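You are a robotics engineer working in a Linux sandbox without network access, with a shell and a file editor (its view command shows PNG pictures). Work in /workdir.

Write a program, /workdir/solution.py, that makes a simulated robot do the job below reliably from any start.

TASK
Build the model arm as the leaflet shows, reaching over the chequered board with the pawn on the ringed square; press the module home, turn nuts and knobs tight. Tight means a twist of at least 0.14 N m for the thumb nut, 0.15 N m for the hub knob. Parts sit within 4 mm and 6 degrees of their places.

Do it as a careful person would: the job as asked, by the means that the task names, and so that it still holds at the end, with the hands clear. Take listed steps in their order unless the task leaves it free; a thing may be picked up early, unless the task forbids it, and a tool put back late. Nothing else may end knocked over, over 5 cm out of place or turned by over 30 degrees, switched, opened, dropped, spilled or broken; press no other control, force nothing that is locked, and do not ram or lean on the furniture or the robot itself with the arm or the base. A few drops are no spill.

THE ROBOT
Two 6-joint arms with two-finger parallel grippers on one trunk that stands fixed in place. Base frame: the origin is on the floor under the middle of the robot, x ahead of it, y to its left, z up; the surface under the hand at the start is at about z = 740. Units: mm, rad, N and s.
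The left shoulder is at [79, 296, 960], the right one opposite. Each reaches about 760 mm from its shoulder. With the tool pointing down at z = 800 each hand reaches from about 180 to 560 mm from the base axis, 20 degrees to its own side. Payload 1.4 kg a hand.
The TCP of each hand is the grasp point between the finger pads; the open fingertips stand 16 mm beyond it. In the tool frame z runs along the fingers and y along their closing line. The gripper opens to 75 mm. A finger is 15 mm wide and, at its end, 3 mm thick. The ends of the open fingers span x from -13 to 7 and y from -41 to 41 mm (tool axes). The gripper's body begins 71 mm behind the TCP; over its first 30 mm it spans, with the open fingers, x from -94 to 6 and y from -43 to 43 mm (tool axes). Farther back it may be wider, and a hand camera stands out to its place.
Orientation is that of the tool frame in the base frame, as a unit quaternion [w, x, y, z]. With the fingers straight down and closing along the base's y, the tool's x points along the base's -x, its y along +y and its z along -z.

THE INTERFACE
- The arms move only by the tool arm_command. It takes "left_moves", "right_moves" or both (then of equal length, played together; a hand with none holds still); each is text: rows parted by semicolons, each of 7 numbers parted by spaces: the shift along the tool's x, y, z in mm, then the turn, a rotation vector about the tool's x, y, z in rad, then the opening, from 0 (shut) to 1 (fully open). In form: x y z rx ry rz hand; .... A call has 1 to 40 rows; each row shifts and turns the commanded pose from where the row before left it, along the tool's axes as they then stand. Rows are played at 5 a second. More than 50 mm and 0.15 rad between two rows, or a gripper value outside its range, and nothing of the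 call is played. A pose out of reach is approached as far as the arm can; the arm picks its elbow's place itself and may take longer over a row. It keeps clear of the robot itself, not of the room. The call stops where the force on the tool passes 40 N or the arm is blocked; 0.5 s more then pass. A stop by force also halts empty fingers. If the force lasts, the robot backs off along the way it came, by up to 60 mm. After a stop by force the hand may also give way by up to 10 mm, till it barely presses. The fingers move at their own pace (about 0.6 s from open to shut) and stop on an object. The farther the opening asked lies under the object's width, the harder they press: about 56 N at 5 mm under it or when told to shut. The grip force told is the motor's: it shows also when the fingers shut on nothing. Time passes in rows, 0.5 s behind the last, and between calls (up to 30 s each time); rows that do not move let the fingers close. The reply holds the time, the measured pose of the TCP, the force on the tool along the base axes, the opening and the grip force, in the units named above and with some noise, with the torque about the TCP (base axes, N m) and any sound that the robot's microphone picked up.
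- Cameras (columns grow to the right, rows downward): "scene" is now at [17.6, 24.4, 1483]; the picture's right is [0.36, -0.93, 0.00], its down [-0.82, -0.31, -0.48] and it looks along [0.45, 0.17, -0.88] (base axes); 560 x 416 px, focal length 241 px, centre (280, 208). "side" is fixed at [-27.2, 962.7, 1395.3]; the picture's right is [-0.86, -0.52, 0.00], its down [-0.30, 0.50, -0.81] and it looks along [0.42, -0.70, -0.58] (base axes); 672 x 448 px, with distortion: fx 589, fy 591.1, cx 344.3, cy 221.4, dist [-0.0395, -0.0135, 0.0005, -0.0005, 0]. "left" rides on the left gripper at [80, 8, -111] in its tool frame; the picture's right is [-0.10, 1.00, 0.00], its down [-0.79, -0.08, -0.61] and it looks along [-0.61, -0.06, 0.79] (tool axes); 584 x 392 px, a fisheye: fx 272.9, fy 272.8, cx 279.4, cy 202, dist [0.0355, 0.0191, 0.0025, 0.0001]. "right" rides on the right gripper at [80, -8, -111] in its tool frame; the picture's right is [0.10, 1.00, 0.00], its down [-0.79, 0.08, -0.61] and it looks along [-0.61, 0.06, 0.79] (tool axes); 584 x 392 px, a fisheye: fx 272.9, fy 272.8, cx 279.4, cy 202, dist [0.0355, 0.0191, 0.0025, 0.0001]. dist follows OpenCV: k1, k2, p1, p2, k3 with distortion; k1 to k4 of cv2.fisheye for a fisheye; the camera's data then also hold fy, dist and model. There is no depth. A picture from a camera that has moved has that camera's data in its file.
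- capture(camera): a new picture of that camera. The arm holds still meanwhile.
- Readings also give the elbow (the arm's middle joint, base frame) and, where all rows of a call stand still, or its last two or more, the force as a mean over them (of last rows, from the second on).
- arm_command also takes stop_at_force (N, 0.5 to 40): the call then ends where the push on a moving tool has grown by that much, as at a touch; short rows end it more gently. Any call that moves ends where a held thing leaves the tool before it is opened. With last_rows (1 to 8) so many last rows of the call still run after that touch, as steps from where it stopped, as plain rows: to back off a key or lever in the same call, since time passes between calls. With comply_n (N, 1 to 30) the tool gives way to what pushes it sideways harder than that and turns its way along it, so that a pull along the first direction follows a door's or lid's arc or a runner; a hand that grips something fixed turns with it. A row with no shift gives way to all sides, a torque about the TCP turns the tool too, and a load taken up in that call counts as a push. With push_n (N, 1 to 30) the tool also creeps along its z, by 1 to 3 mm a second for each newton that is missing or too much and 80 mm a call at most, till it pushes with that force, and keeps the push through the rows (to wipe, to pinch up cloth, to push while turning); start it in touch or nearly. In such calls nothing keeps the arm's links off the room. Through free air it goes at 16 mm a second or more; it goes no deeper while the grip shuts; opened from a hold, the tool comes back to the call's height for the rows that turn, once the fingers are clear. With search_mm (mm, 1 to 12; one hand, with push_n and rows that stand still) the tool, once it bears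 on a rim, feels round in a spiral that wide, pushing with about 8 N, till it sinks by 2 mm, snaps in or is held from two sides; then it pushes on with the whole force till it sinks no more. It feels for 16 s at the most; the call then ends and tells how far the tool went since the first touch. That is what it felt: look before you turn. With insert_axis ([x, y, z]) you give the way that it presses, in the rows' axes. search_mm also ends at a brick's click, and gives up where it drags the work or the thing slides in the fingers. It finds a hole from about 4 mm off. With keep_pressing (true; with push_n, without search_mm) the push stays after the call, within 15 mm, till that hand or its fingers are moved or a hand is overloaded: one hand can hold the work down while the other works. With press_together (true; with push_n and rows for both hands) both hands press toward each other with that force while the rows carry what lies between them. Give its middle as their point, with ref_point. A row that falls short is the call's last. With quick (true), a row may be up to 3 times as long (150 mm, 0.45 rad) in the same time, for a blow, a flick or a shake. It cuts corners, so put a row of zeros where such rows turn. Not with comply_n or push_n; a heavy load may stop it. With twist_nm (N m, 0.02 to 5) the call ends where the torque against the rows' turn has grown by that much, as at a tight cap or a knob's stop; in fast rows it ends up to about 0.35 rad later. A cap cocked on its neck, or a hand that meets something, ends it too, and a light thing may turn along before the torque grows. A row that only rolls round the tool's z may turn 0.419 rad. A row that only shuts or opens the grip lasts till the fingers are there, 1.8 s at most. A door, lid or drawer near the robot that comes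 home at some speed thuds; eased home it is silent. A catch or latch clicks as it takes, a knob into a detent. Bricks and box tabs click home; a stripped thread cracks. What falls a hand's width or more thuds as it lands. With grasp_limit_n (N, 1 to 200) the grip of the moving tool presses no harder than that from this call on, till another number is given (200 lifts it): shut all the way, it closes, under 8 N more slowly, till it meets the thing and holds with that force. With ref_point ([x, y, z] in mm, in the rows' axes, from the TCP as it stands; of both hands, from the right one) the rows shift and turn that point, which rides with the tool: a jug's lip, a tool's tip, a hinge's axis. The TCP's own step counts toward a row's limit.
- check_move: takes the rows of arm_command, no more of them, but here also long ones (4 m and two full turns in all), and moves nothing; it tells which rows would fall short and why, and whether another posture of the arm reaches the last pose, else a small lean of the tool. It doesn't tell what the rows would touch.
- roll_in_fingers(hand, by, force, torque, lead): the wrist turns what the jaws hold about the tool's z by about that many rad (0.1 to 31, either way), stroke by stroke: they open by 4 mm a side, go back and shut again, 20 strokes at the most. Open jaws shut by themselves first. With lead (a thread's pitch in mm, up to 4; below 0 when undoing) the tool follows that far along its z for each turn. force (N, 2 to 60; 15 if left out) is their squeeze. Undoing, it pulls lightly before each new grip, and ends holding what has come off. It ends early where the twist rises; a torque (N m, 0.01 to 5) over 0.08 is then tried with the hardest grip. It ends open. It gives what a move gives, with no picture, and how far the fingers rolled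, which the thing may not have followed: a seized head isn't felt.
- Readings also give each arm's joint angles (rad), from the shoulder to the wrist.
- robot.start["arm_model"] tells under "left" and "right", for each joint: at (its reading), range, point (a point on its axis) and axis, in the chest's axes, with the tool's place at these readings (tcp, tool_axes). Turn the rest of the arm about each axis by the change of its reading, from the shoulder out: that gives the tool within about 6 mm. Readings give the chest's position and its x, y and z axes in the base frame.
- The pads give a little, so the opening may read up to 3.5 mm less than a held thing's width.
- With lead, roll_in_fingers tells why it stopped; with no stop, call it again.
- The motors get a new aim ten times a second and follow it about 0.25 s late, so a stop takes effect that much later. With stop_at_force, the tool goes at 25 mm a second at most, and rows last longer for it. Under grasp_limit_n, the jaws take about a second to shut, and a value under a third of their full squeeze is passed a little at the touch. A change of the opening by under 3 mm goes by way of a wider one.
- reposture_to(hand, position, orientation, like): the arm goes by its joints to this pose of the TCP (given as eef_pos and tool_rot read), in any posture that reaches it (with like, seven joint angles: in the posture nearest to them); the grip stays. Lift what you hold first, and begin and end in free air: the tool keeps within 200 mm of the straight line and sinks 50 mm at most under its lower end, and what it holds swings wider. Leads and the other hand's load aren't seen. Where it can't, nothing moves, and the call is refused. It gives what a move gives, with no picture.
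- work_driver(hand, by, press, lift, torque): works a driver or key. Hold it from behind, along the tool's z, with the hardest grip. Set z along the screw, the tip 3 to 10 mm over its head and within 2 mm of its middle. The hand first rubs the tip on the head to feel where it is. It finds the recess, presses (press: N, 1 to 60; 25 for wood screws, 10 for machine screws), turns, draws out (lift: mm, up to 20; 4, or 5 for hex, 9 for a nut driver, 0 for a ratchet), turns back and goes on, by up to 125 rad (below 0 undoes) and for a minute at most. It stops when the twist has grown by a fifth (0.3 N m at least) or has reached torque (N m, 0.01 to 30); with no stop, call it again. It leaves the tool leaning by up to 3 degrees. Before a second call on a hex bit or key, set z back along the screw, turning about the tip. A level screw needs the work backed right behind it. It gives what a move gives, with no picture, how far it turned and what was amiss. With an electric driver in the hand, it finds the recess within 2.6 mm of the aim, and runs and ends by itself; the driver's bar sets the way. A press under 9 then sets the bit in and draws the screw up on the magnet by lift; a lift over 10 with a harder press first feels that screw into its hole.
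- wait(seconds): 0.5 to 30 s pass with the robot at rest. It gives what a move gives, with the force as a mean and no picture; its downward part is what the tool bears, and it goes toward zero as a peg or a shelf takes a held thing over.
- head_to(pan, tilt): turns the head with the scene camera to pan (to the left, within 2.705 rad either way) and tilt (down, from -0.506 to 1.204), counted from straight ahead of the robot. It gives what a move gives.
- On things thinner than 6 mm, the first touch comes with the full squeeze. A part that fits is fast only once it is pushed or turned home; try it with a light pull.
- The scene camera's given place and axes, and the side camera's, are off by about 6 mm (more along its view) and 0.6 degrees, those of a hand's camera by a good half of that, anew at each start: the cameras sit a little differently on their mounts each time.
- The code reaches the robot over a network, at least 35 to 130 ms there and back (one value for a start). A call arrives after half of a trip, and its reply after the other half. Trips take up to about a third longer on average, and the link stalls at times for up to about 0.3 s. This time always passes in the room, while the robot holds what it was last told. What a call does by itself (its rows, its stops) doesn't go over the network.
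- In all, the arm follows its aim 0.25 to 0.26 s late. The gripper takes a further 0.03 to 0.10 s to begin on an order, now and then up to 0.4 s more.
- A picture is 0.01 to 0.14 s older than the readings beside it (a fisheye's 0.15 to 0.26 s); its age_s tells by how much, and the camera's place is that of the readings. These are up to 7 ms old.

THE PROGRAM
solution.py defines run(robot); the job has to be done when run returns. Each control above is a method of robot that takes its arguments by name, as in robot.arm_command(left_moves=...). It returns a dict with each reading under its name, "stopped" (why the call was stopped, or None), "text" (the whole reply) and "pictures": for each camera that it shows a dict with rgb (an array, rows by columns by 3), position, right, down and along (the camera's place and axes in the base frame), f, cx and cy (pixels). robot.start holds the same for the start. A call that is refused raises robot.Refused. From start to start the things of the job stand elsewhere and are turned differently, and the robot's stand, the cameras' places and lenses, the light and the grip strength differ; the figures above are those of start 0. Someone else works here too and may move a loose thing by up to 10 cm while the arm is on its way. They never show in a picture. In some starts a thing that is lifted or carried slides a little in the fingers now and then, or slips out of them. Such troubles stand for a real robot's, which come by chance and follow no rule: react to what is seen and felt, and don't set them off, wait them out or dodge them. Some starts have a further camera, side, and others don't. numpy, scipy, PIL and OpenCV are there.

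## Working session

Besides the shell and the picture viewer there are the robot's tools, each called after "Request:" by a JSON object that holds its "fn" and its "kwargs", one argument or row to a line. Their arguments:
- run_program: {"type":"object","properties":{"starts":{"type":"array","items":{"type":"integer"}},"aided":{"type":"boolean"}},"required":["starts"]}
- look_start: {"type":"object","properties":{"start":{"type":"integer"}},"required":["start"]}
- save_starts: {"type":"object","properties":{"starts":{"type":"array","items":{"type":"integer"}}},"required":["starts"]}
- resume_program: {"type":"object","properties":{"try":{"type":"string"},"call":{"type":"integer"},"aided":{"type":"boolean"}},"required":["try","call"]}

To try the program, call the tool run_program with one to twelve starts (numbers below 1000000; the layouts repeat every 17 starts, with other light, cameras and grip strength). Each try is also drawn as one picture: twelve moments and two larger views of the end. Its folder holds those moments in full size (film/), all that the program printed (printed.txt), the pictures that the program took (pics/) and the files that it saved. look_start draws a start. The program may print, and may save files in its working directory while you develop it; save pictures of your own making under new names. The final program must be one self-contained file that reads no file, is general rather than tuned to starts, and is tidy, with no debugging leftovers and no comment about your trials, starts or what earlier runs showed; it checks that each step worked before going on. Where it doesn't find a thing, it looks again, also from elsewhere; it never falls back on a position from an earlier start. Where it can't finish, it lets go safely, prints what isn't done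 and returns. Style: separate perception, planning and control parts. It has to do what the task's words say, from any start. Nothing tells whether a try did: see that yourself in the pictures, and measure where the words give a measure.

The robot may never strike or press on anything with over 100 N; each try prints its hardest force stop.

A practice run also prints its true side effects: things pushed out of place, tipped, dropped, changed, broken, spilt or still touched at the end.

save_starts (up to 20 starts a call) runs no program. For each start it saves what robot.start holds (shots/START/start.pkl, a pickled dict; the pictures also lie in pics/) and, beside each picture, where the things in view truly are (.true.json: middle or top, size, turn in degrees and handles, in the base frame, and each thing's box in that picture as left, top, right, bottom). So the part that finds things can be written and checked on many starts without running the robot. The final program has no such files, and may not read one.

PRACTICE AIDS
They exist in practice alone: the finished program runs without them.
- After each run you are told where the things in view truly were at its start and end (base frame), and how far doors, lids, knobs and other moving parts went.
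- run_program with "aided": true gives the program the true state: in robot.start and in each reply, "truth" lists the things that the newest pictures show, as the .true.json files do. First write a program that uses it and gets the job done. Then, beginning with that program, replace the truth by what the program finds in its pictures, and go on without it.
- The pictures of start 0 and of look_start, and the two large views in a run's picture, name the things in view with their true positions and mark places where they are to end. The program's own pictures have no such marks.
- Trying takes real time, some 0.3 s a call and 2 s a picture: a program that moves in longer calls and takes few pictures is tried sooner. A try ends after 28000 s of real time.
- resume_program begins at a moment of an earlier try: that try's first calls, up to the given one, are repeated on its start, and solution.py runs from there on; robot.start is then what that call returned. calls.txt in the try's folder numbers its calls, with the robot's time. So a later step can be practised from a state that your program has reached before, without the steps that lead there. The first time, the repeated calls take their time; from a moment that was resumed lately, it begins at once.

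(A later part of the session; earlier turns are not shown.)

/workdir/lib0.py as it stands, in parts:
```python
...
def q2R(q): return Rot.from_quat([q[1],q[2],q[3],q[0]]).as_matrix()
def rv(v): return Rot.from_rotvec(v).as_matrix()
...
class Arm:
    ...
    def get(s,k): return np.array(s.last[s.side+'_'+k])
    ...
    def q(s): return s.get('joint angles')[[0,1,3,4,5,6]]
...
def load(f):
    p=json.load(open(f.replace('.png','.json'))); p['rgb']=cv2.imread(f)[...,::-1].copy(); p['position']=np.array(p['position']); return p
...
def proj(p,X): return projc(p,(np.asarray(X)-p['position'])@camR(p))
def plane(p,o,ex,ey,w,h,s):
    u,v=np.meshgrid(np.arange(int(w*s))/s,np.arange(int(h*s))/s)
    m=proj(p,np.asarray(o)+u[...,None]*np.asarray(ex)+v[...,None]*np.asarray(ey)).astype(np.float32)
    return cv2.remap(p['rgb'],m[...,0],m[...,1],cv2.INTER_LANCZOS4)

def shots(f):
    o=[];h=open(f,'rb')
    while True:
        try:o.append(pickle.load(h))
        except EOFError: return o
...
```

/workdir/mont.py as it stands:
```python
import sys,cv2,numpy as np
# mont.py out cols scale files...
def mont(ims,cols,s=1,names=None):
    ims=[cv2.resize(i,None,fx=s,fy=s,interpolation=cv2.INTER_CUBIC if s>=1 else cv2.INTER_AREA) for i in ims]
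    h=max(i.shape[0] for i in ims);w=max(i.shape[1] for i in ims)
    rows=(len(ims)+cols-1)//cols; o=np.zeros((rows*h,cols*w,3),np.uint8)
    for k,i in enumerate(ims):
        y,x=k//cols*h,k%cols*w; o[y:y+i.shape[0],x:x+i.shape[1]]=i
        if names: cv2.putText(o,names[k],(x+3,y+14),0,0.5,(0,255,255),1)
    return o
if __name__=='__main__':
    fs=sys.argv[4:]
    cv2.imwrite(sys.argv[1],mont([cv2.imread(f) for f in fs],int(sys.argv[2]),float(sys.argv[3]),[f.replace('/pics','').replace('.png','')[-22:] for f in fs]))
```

View /workdir/v/p0.png

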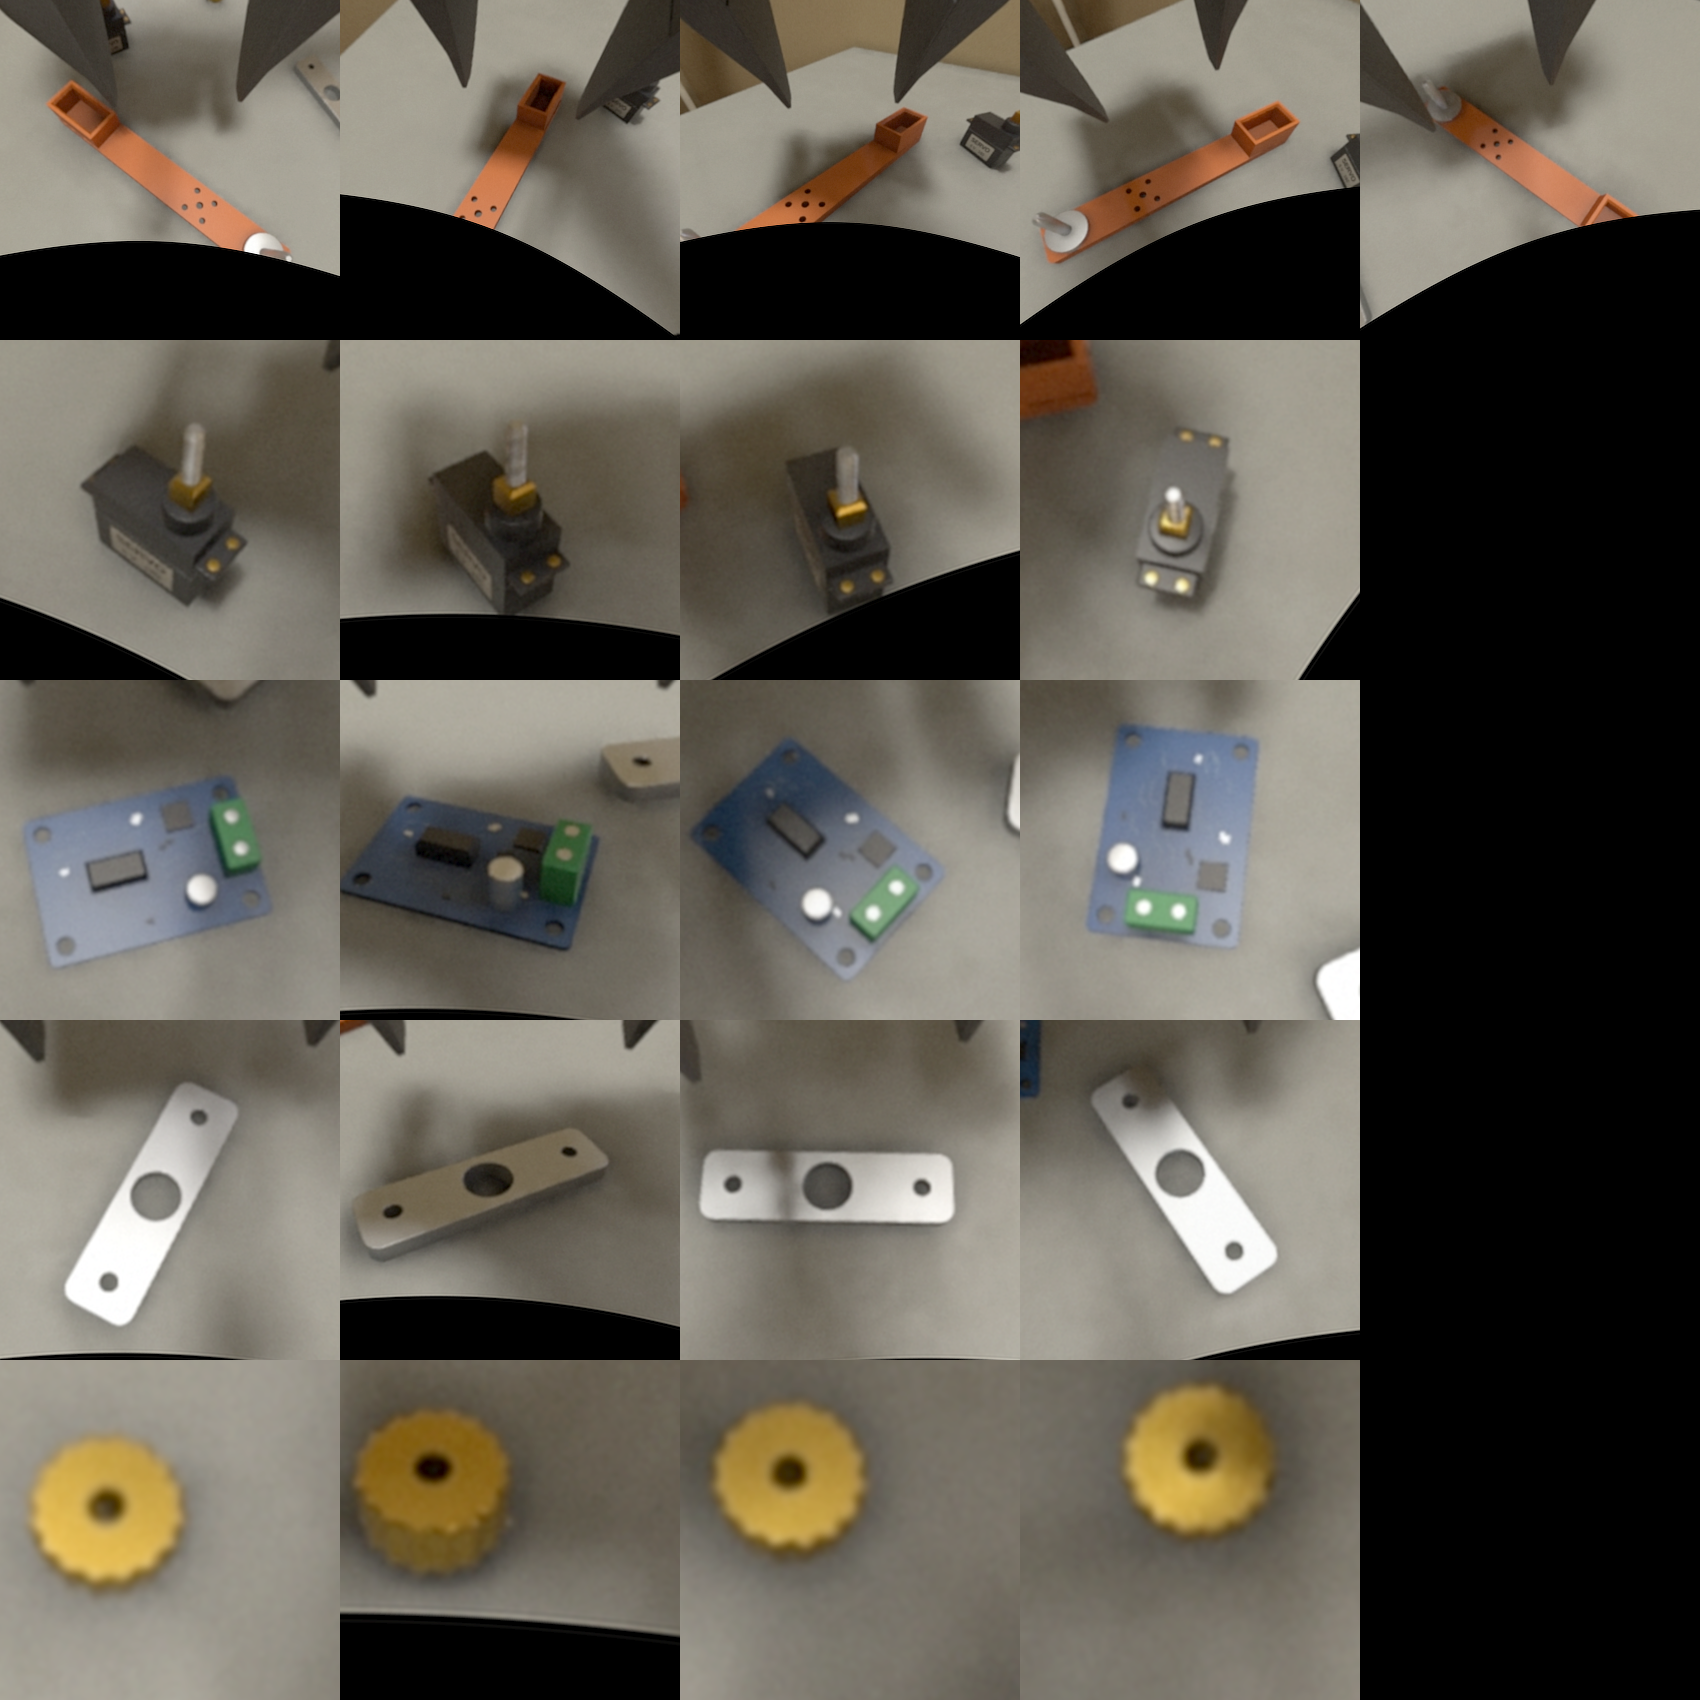

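View /workdir/v/p1.png

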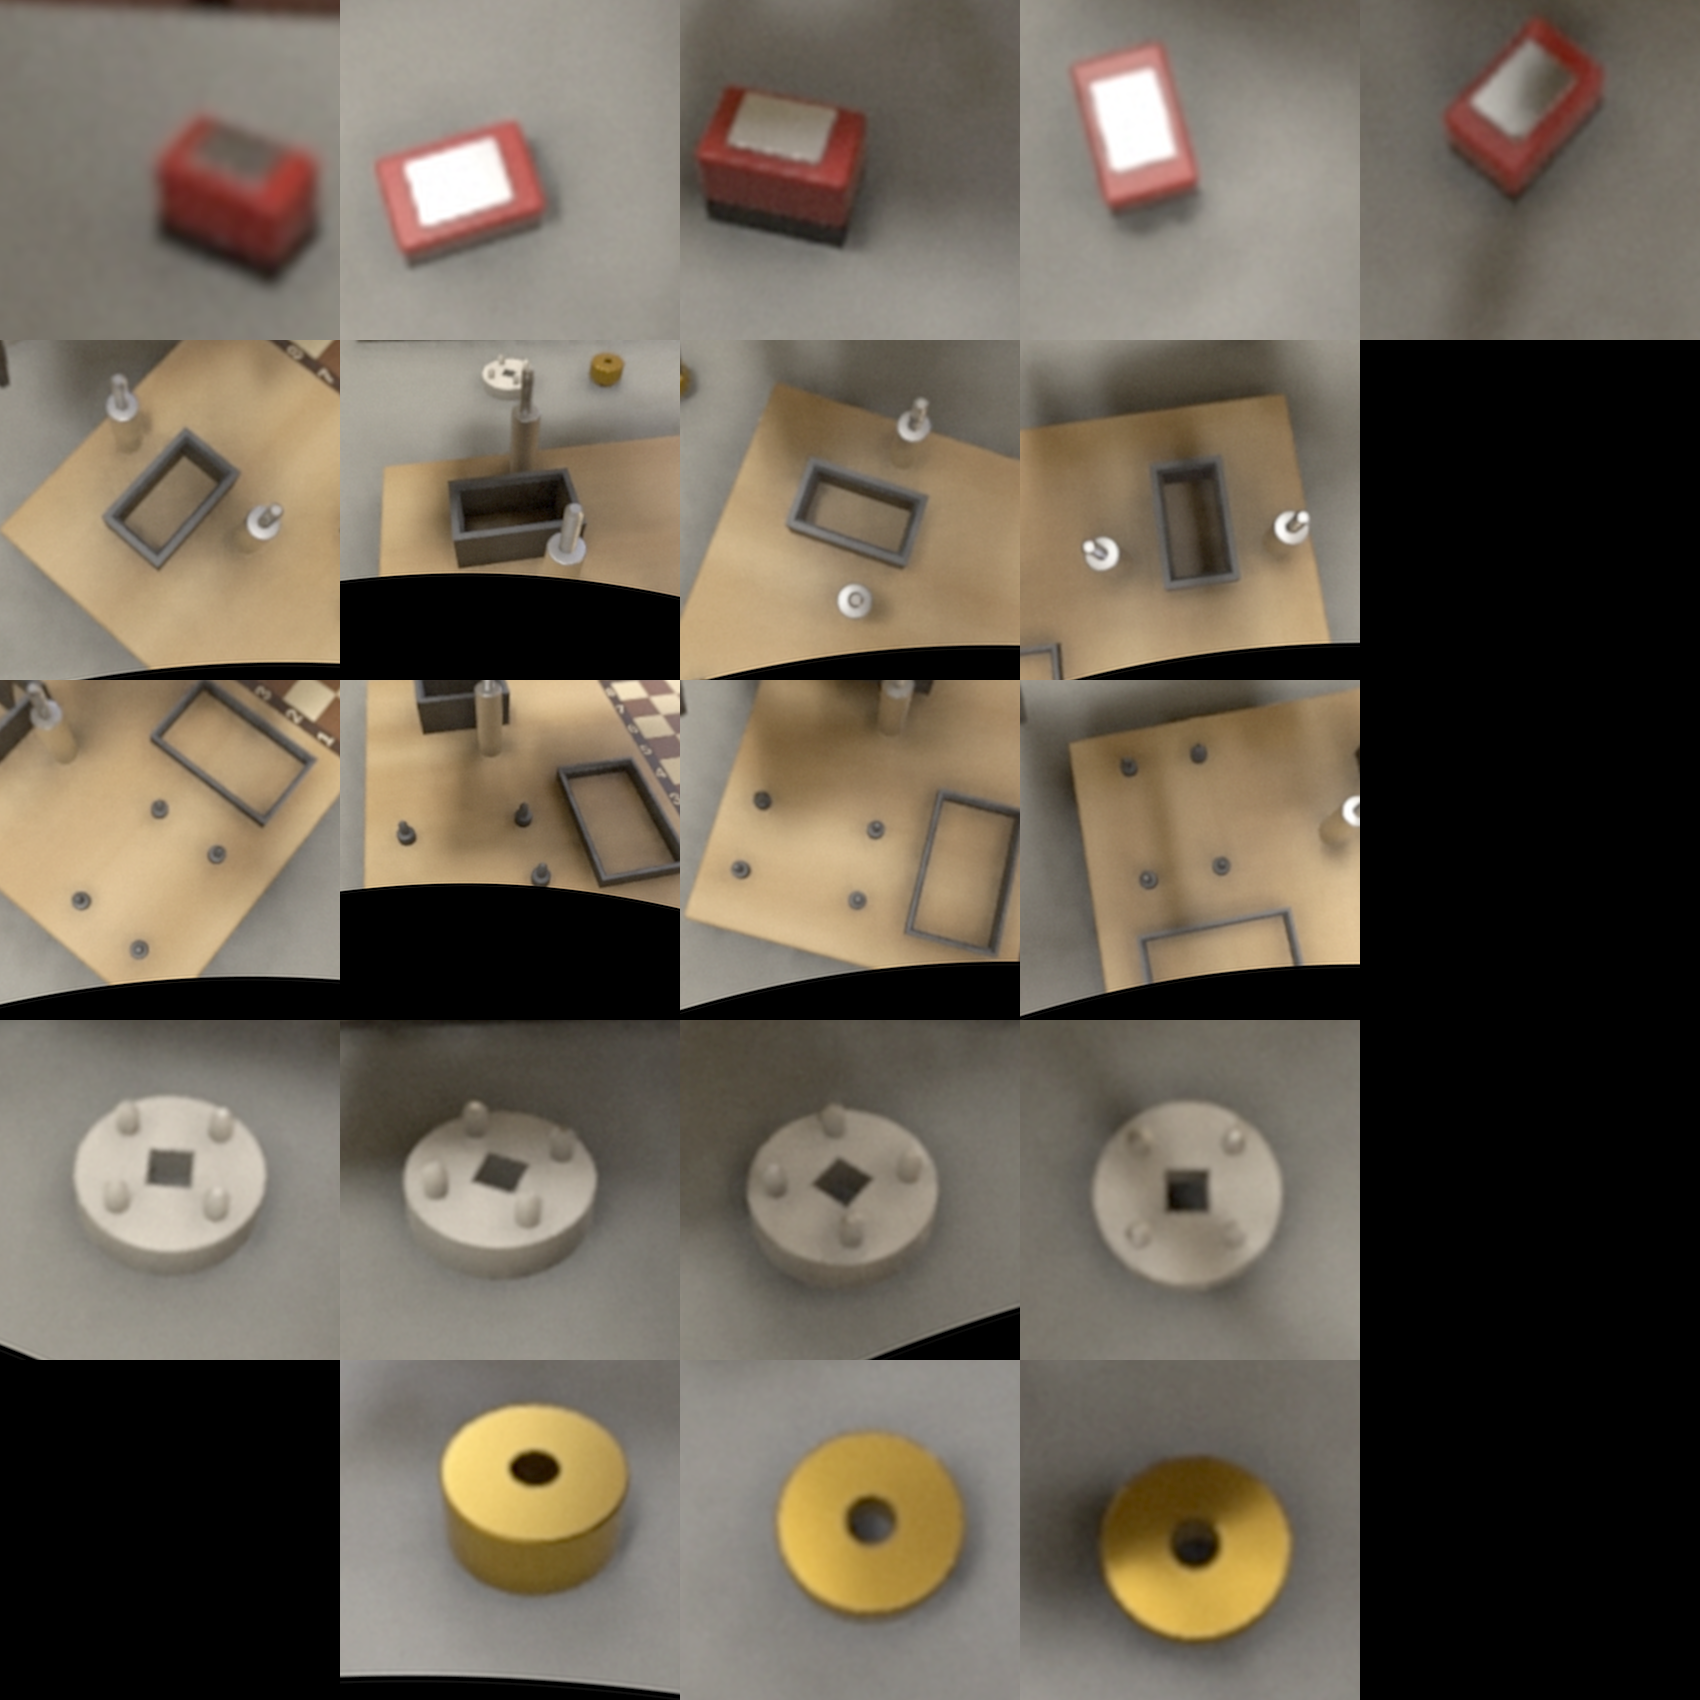

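View /workdir/v/p2.png

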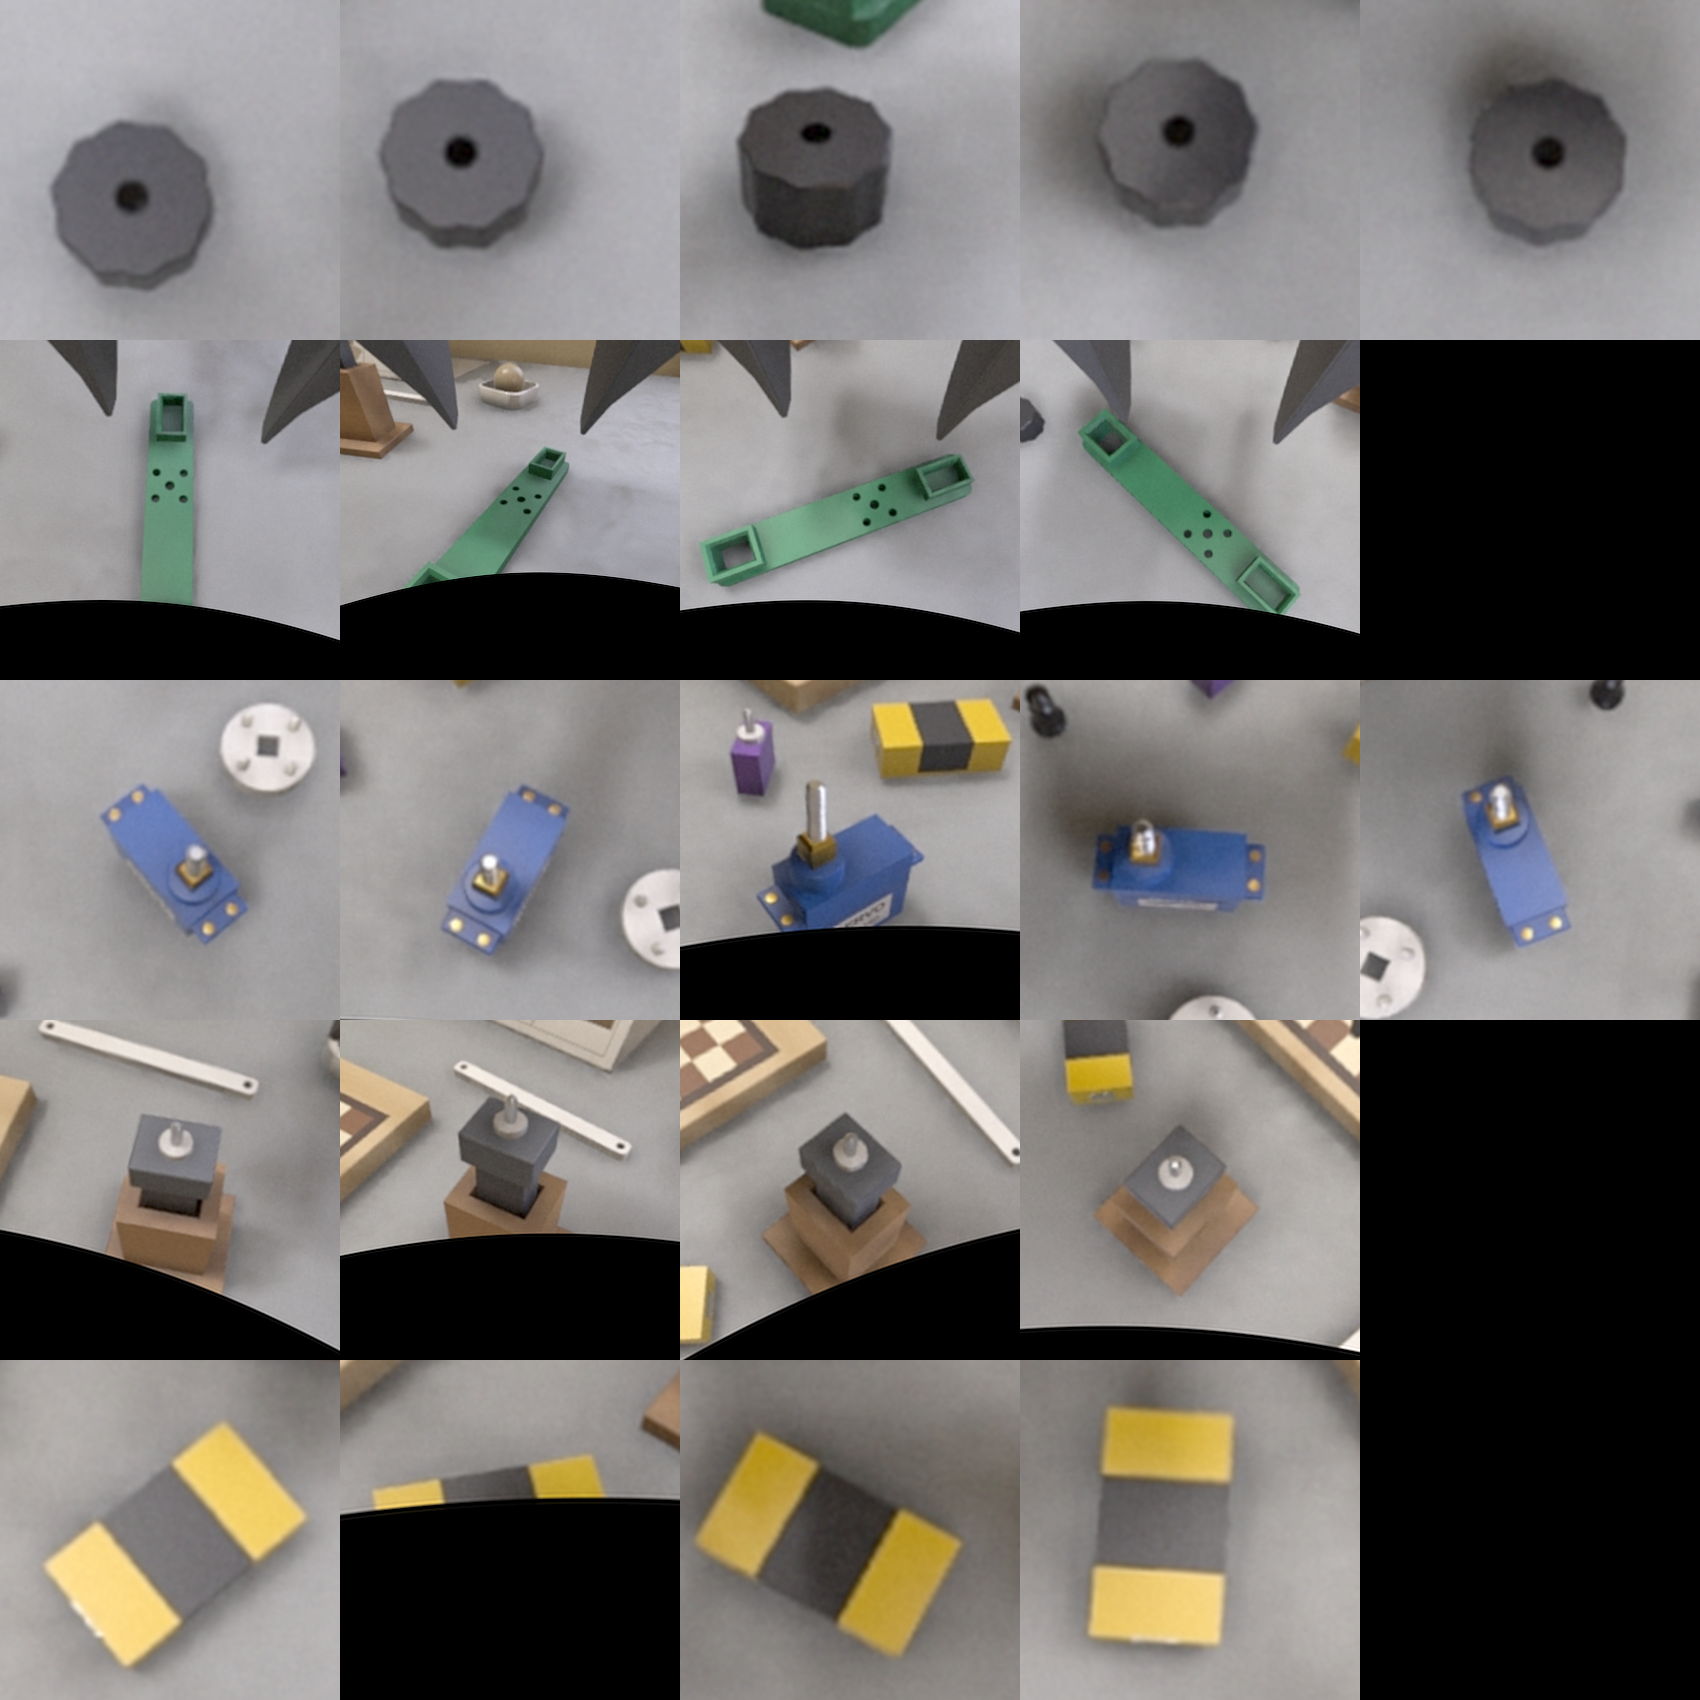

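View /workdir/v/p3.png

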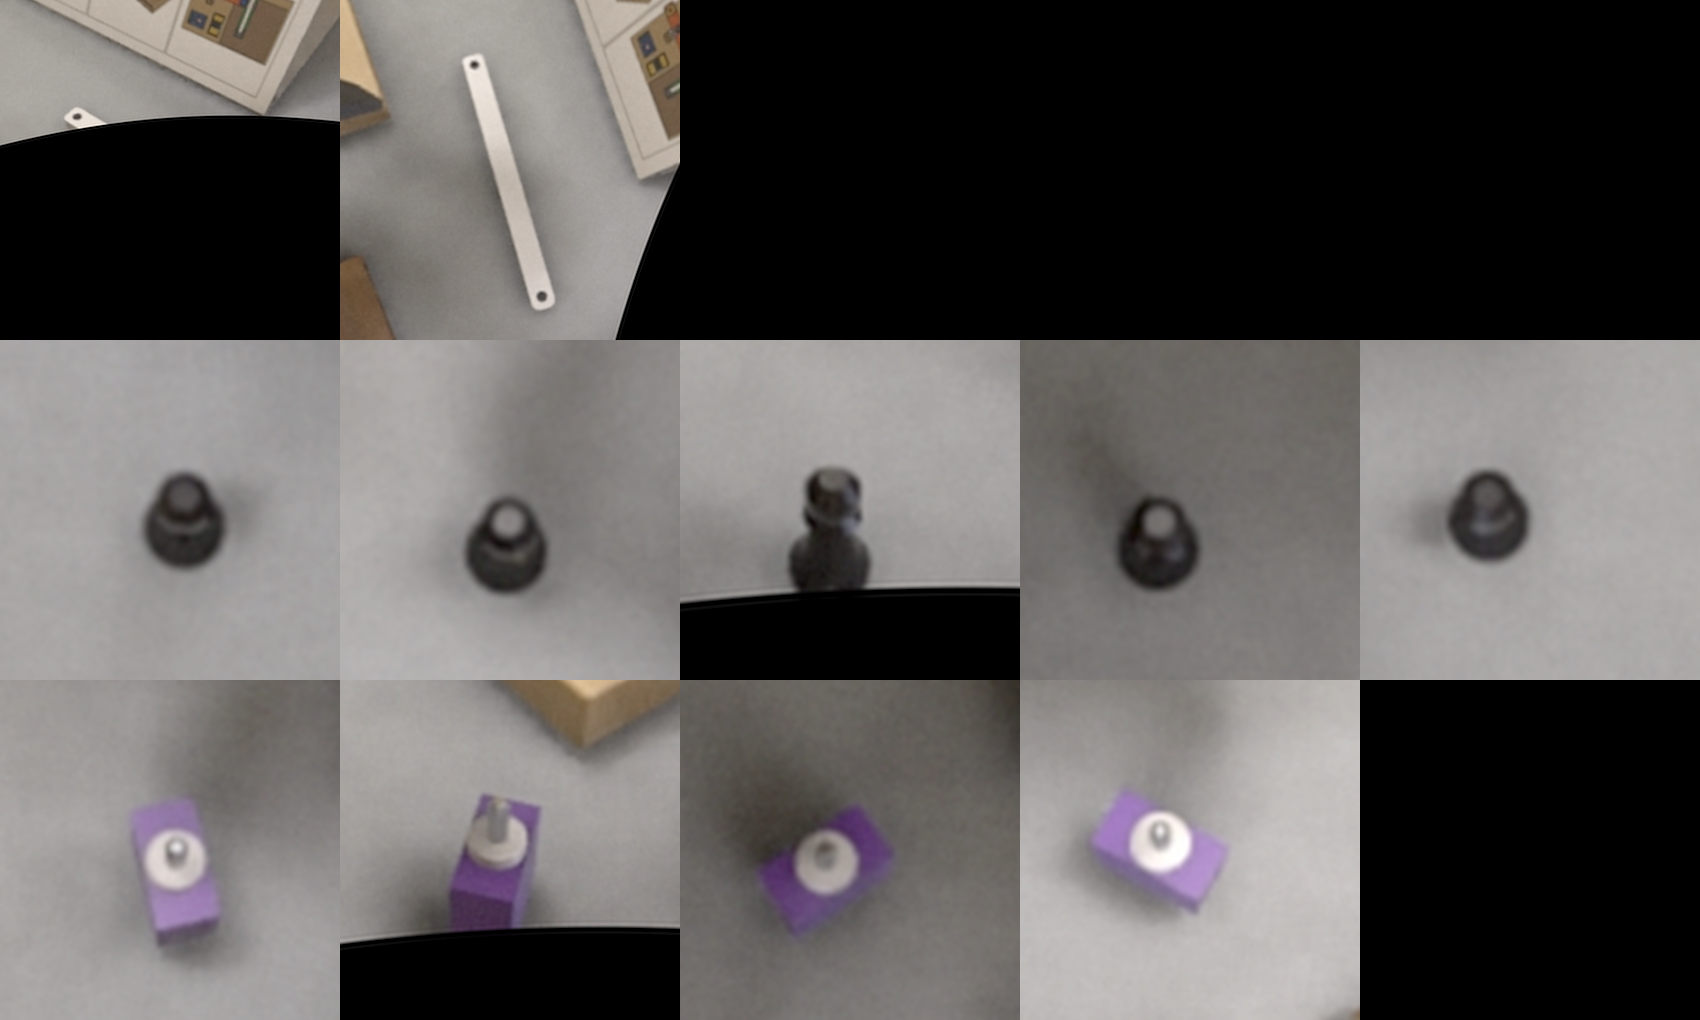

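```bash
cd /workdir; python3 - <<'E'
from lib0 import *
from mont import mont
S=shots('runs/005_start17/shots.pkl')
Rb=rv([0,0,np.radians(-88)]); c=np.array([446,176,755.])
sc=[]
for p in S:
    uv=proj(p,c+np.array([[x,y,0] for x in(-155,155) for y in (-95,95)])@Rb.T); sc.append(np.abs(uv[:,1]-90).max())
ims=[plane(S[i],c+Rb@[-170,110,0],Rb[:,0],-Rb[:,1],340,220,2.5)[...,::-1] for i in np.argsort(sc)[:2]]
cv2.imwrite('v/a.png',mont(ims,2))
print(S[0]['f'],S[0]['dist'],S[0]['rgb'].shape)
for s in range(17):
    d=pickle.load(open(f'shots/{s}/start.pkl','rb')); p=d['pictures']['left']; R=q2R(d['left_tool_rot']); q=d['pictures']['scene']
    print(s,p['rgb'].shape[:2],p['f'],p['cx'],p['cy'],p.get('model'),((p['position']-d['left_eef_pos'])@R).round(0),(p['along']@R).round(2),(p['right']@R).round(2),q['f'],q['position'].round(),p['rgb'].mean().round())
E
```

```text
272.9 [0.0355 0.0191 0.0025 0.0001] (392, 584, 3)
0 (392, 584) 272.9 279.4 202.0 fisheye [  82.    8. -111.] [-0.61 -0.06  0.79] [-0.1  1.   0. ] 241.1 [  18.   24. 1483.] 112.0
1 (392, 584) 272.9 279.4 202.0 fisheye [  80.    7. -111.] [-0.61 -0.06  0.79] [-0.1  1.  -0. ] 229.6 [  17.   21. 1482.] 87.0
2 (392, 584) 272.9 279.4 202.0 fisheye [  81.    7. -111.] [-0.61 -0.06  0.79] [-0.1  1.   0. ] 262.5 [  16.    0. 1478.] 96.0
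3 (392, 584) 272.9 279.4 202.0 fisheye [  80.    8. -110.] [-0.61 -0.06  0.79] [-0.1  1.  -0. ] 225.5 [  18.   19. 1482.] 102.0
4 (392, 584) 272.9 279.4 202.0 fisheye [  81.    8. -111.] [-0.61 -0.06  0.79] [-0.1  1.  -0. ] 210.5 [  13.   23. 1477.] 94.0
5 (392, 584) 272.9 279.4 202.0 fisheye [  81.    8. -111.] [-0.61 -0.06  0.79] [-0.1  1.  -0. ] 243.5 [  26.    5. 1487.] 115.0
6 (392, 584) 272.9 279.4 202.0 fisheye [  79.    7. -111.] [-0.61 -0.06  0.79] [-0.1  1.  -0. ] 227.3 [  21.   12. 1483.] 102.0
7 (392, 584) 272.9 279.4 202.0 fisheye [  81.    7. -111.] [-0.61 -0.06  0.79] [-0.1  1.   0. ] 239.9 [  19.    6. 1481.] 132.0
8 (392, 584) 272.9 279.4 202.0 fisheye [  80.    8. -111.] [-0.61 -0.06  0.79] [-0.1  1.  -0. ] 239.6 [  23.  -13. 1485.] 86.0
9 (392, 584) 272.9 279.4 202.0 fisheye [  81.    9. -111.] [-0.61 -0.06  0.79] [-0.1  1.   0. ] 285.9 [ 2.400e+01 -1.000e+00  1.485e+03] 109.0
10 (392, 584) 272.9 279.4 202.0 fisheye [  81.    7. -111.] [-0.61 -0.06  0.79] [-0.1  1.  -0. ] 274.7 [ 2.400e+01 -1.000e+00  1.484e+03] 125.0
11 (392, 584) 272.9 279.4 202.0 fisheye [  81.    7. -111.] [-0.61 -0.06  0.79] [-0.1  1.   0. ] 282.4 [  19.   17. 1482.] 114.0
12 (392, 584) 272.9 279.4 202.0 fisheye [  80.    9. -111.] [-0.61 -0.06  0.79] [-0.1  1.  -0. ] 216.1 [  24.    4. 1485.] 99.0
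13 (392, 584) 272.9 279.4 202.0 fisheye [  81.    8. -111.] [-0.61 -0.06  0.79] [-0.1  1.  -0. ] 254.1 [  21.   13. 1483.] 101.0
14 (392, 584) 272.9 279.4 202.0 fisheye [  80.    9. -111.] [-0.61 -0.06  0.79] [-0.1  1.  -0. ] 288.5 [  32.   11. 1495.] 83.0
15 (392, 584) 272.9 279.4 202.0 fisheye [  80.    8. -111.] [-0.61 -0.06  0.79] [-0.1  1.   0. ] 266.5 [  24.    8. 1485.] 124.0
16 (392, 584) 272.9 279.4 202.0 fisheye [  81.    9. -111.] [-0.61 -0.06  0.79] [-0.1  1.   0. ] 213.1 [  21.    2. 1482.] 89.0
```

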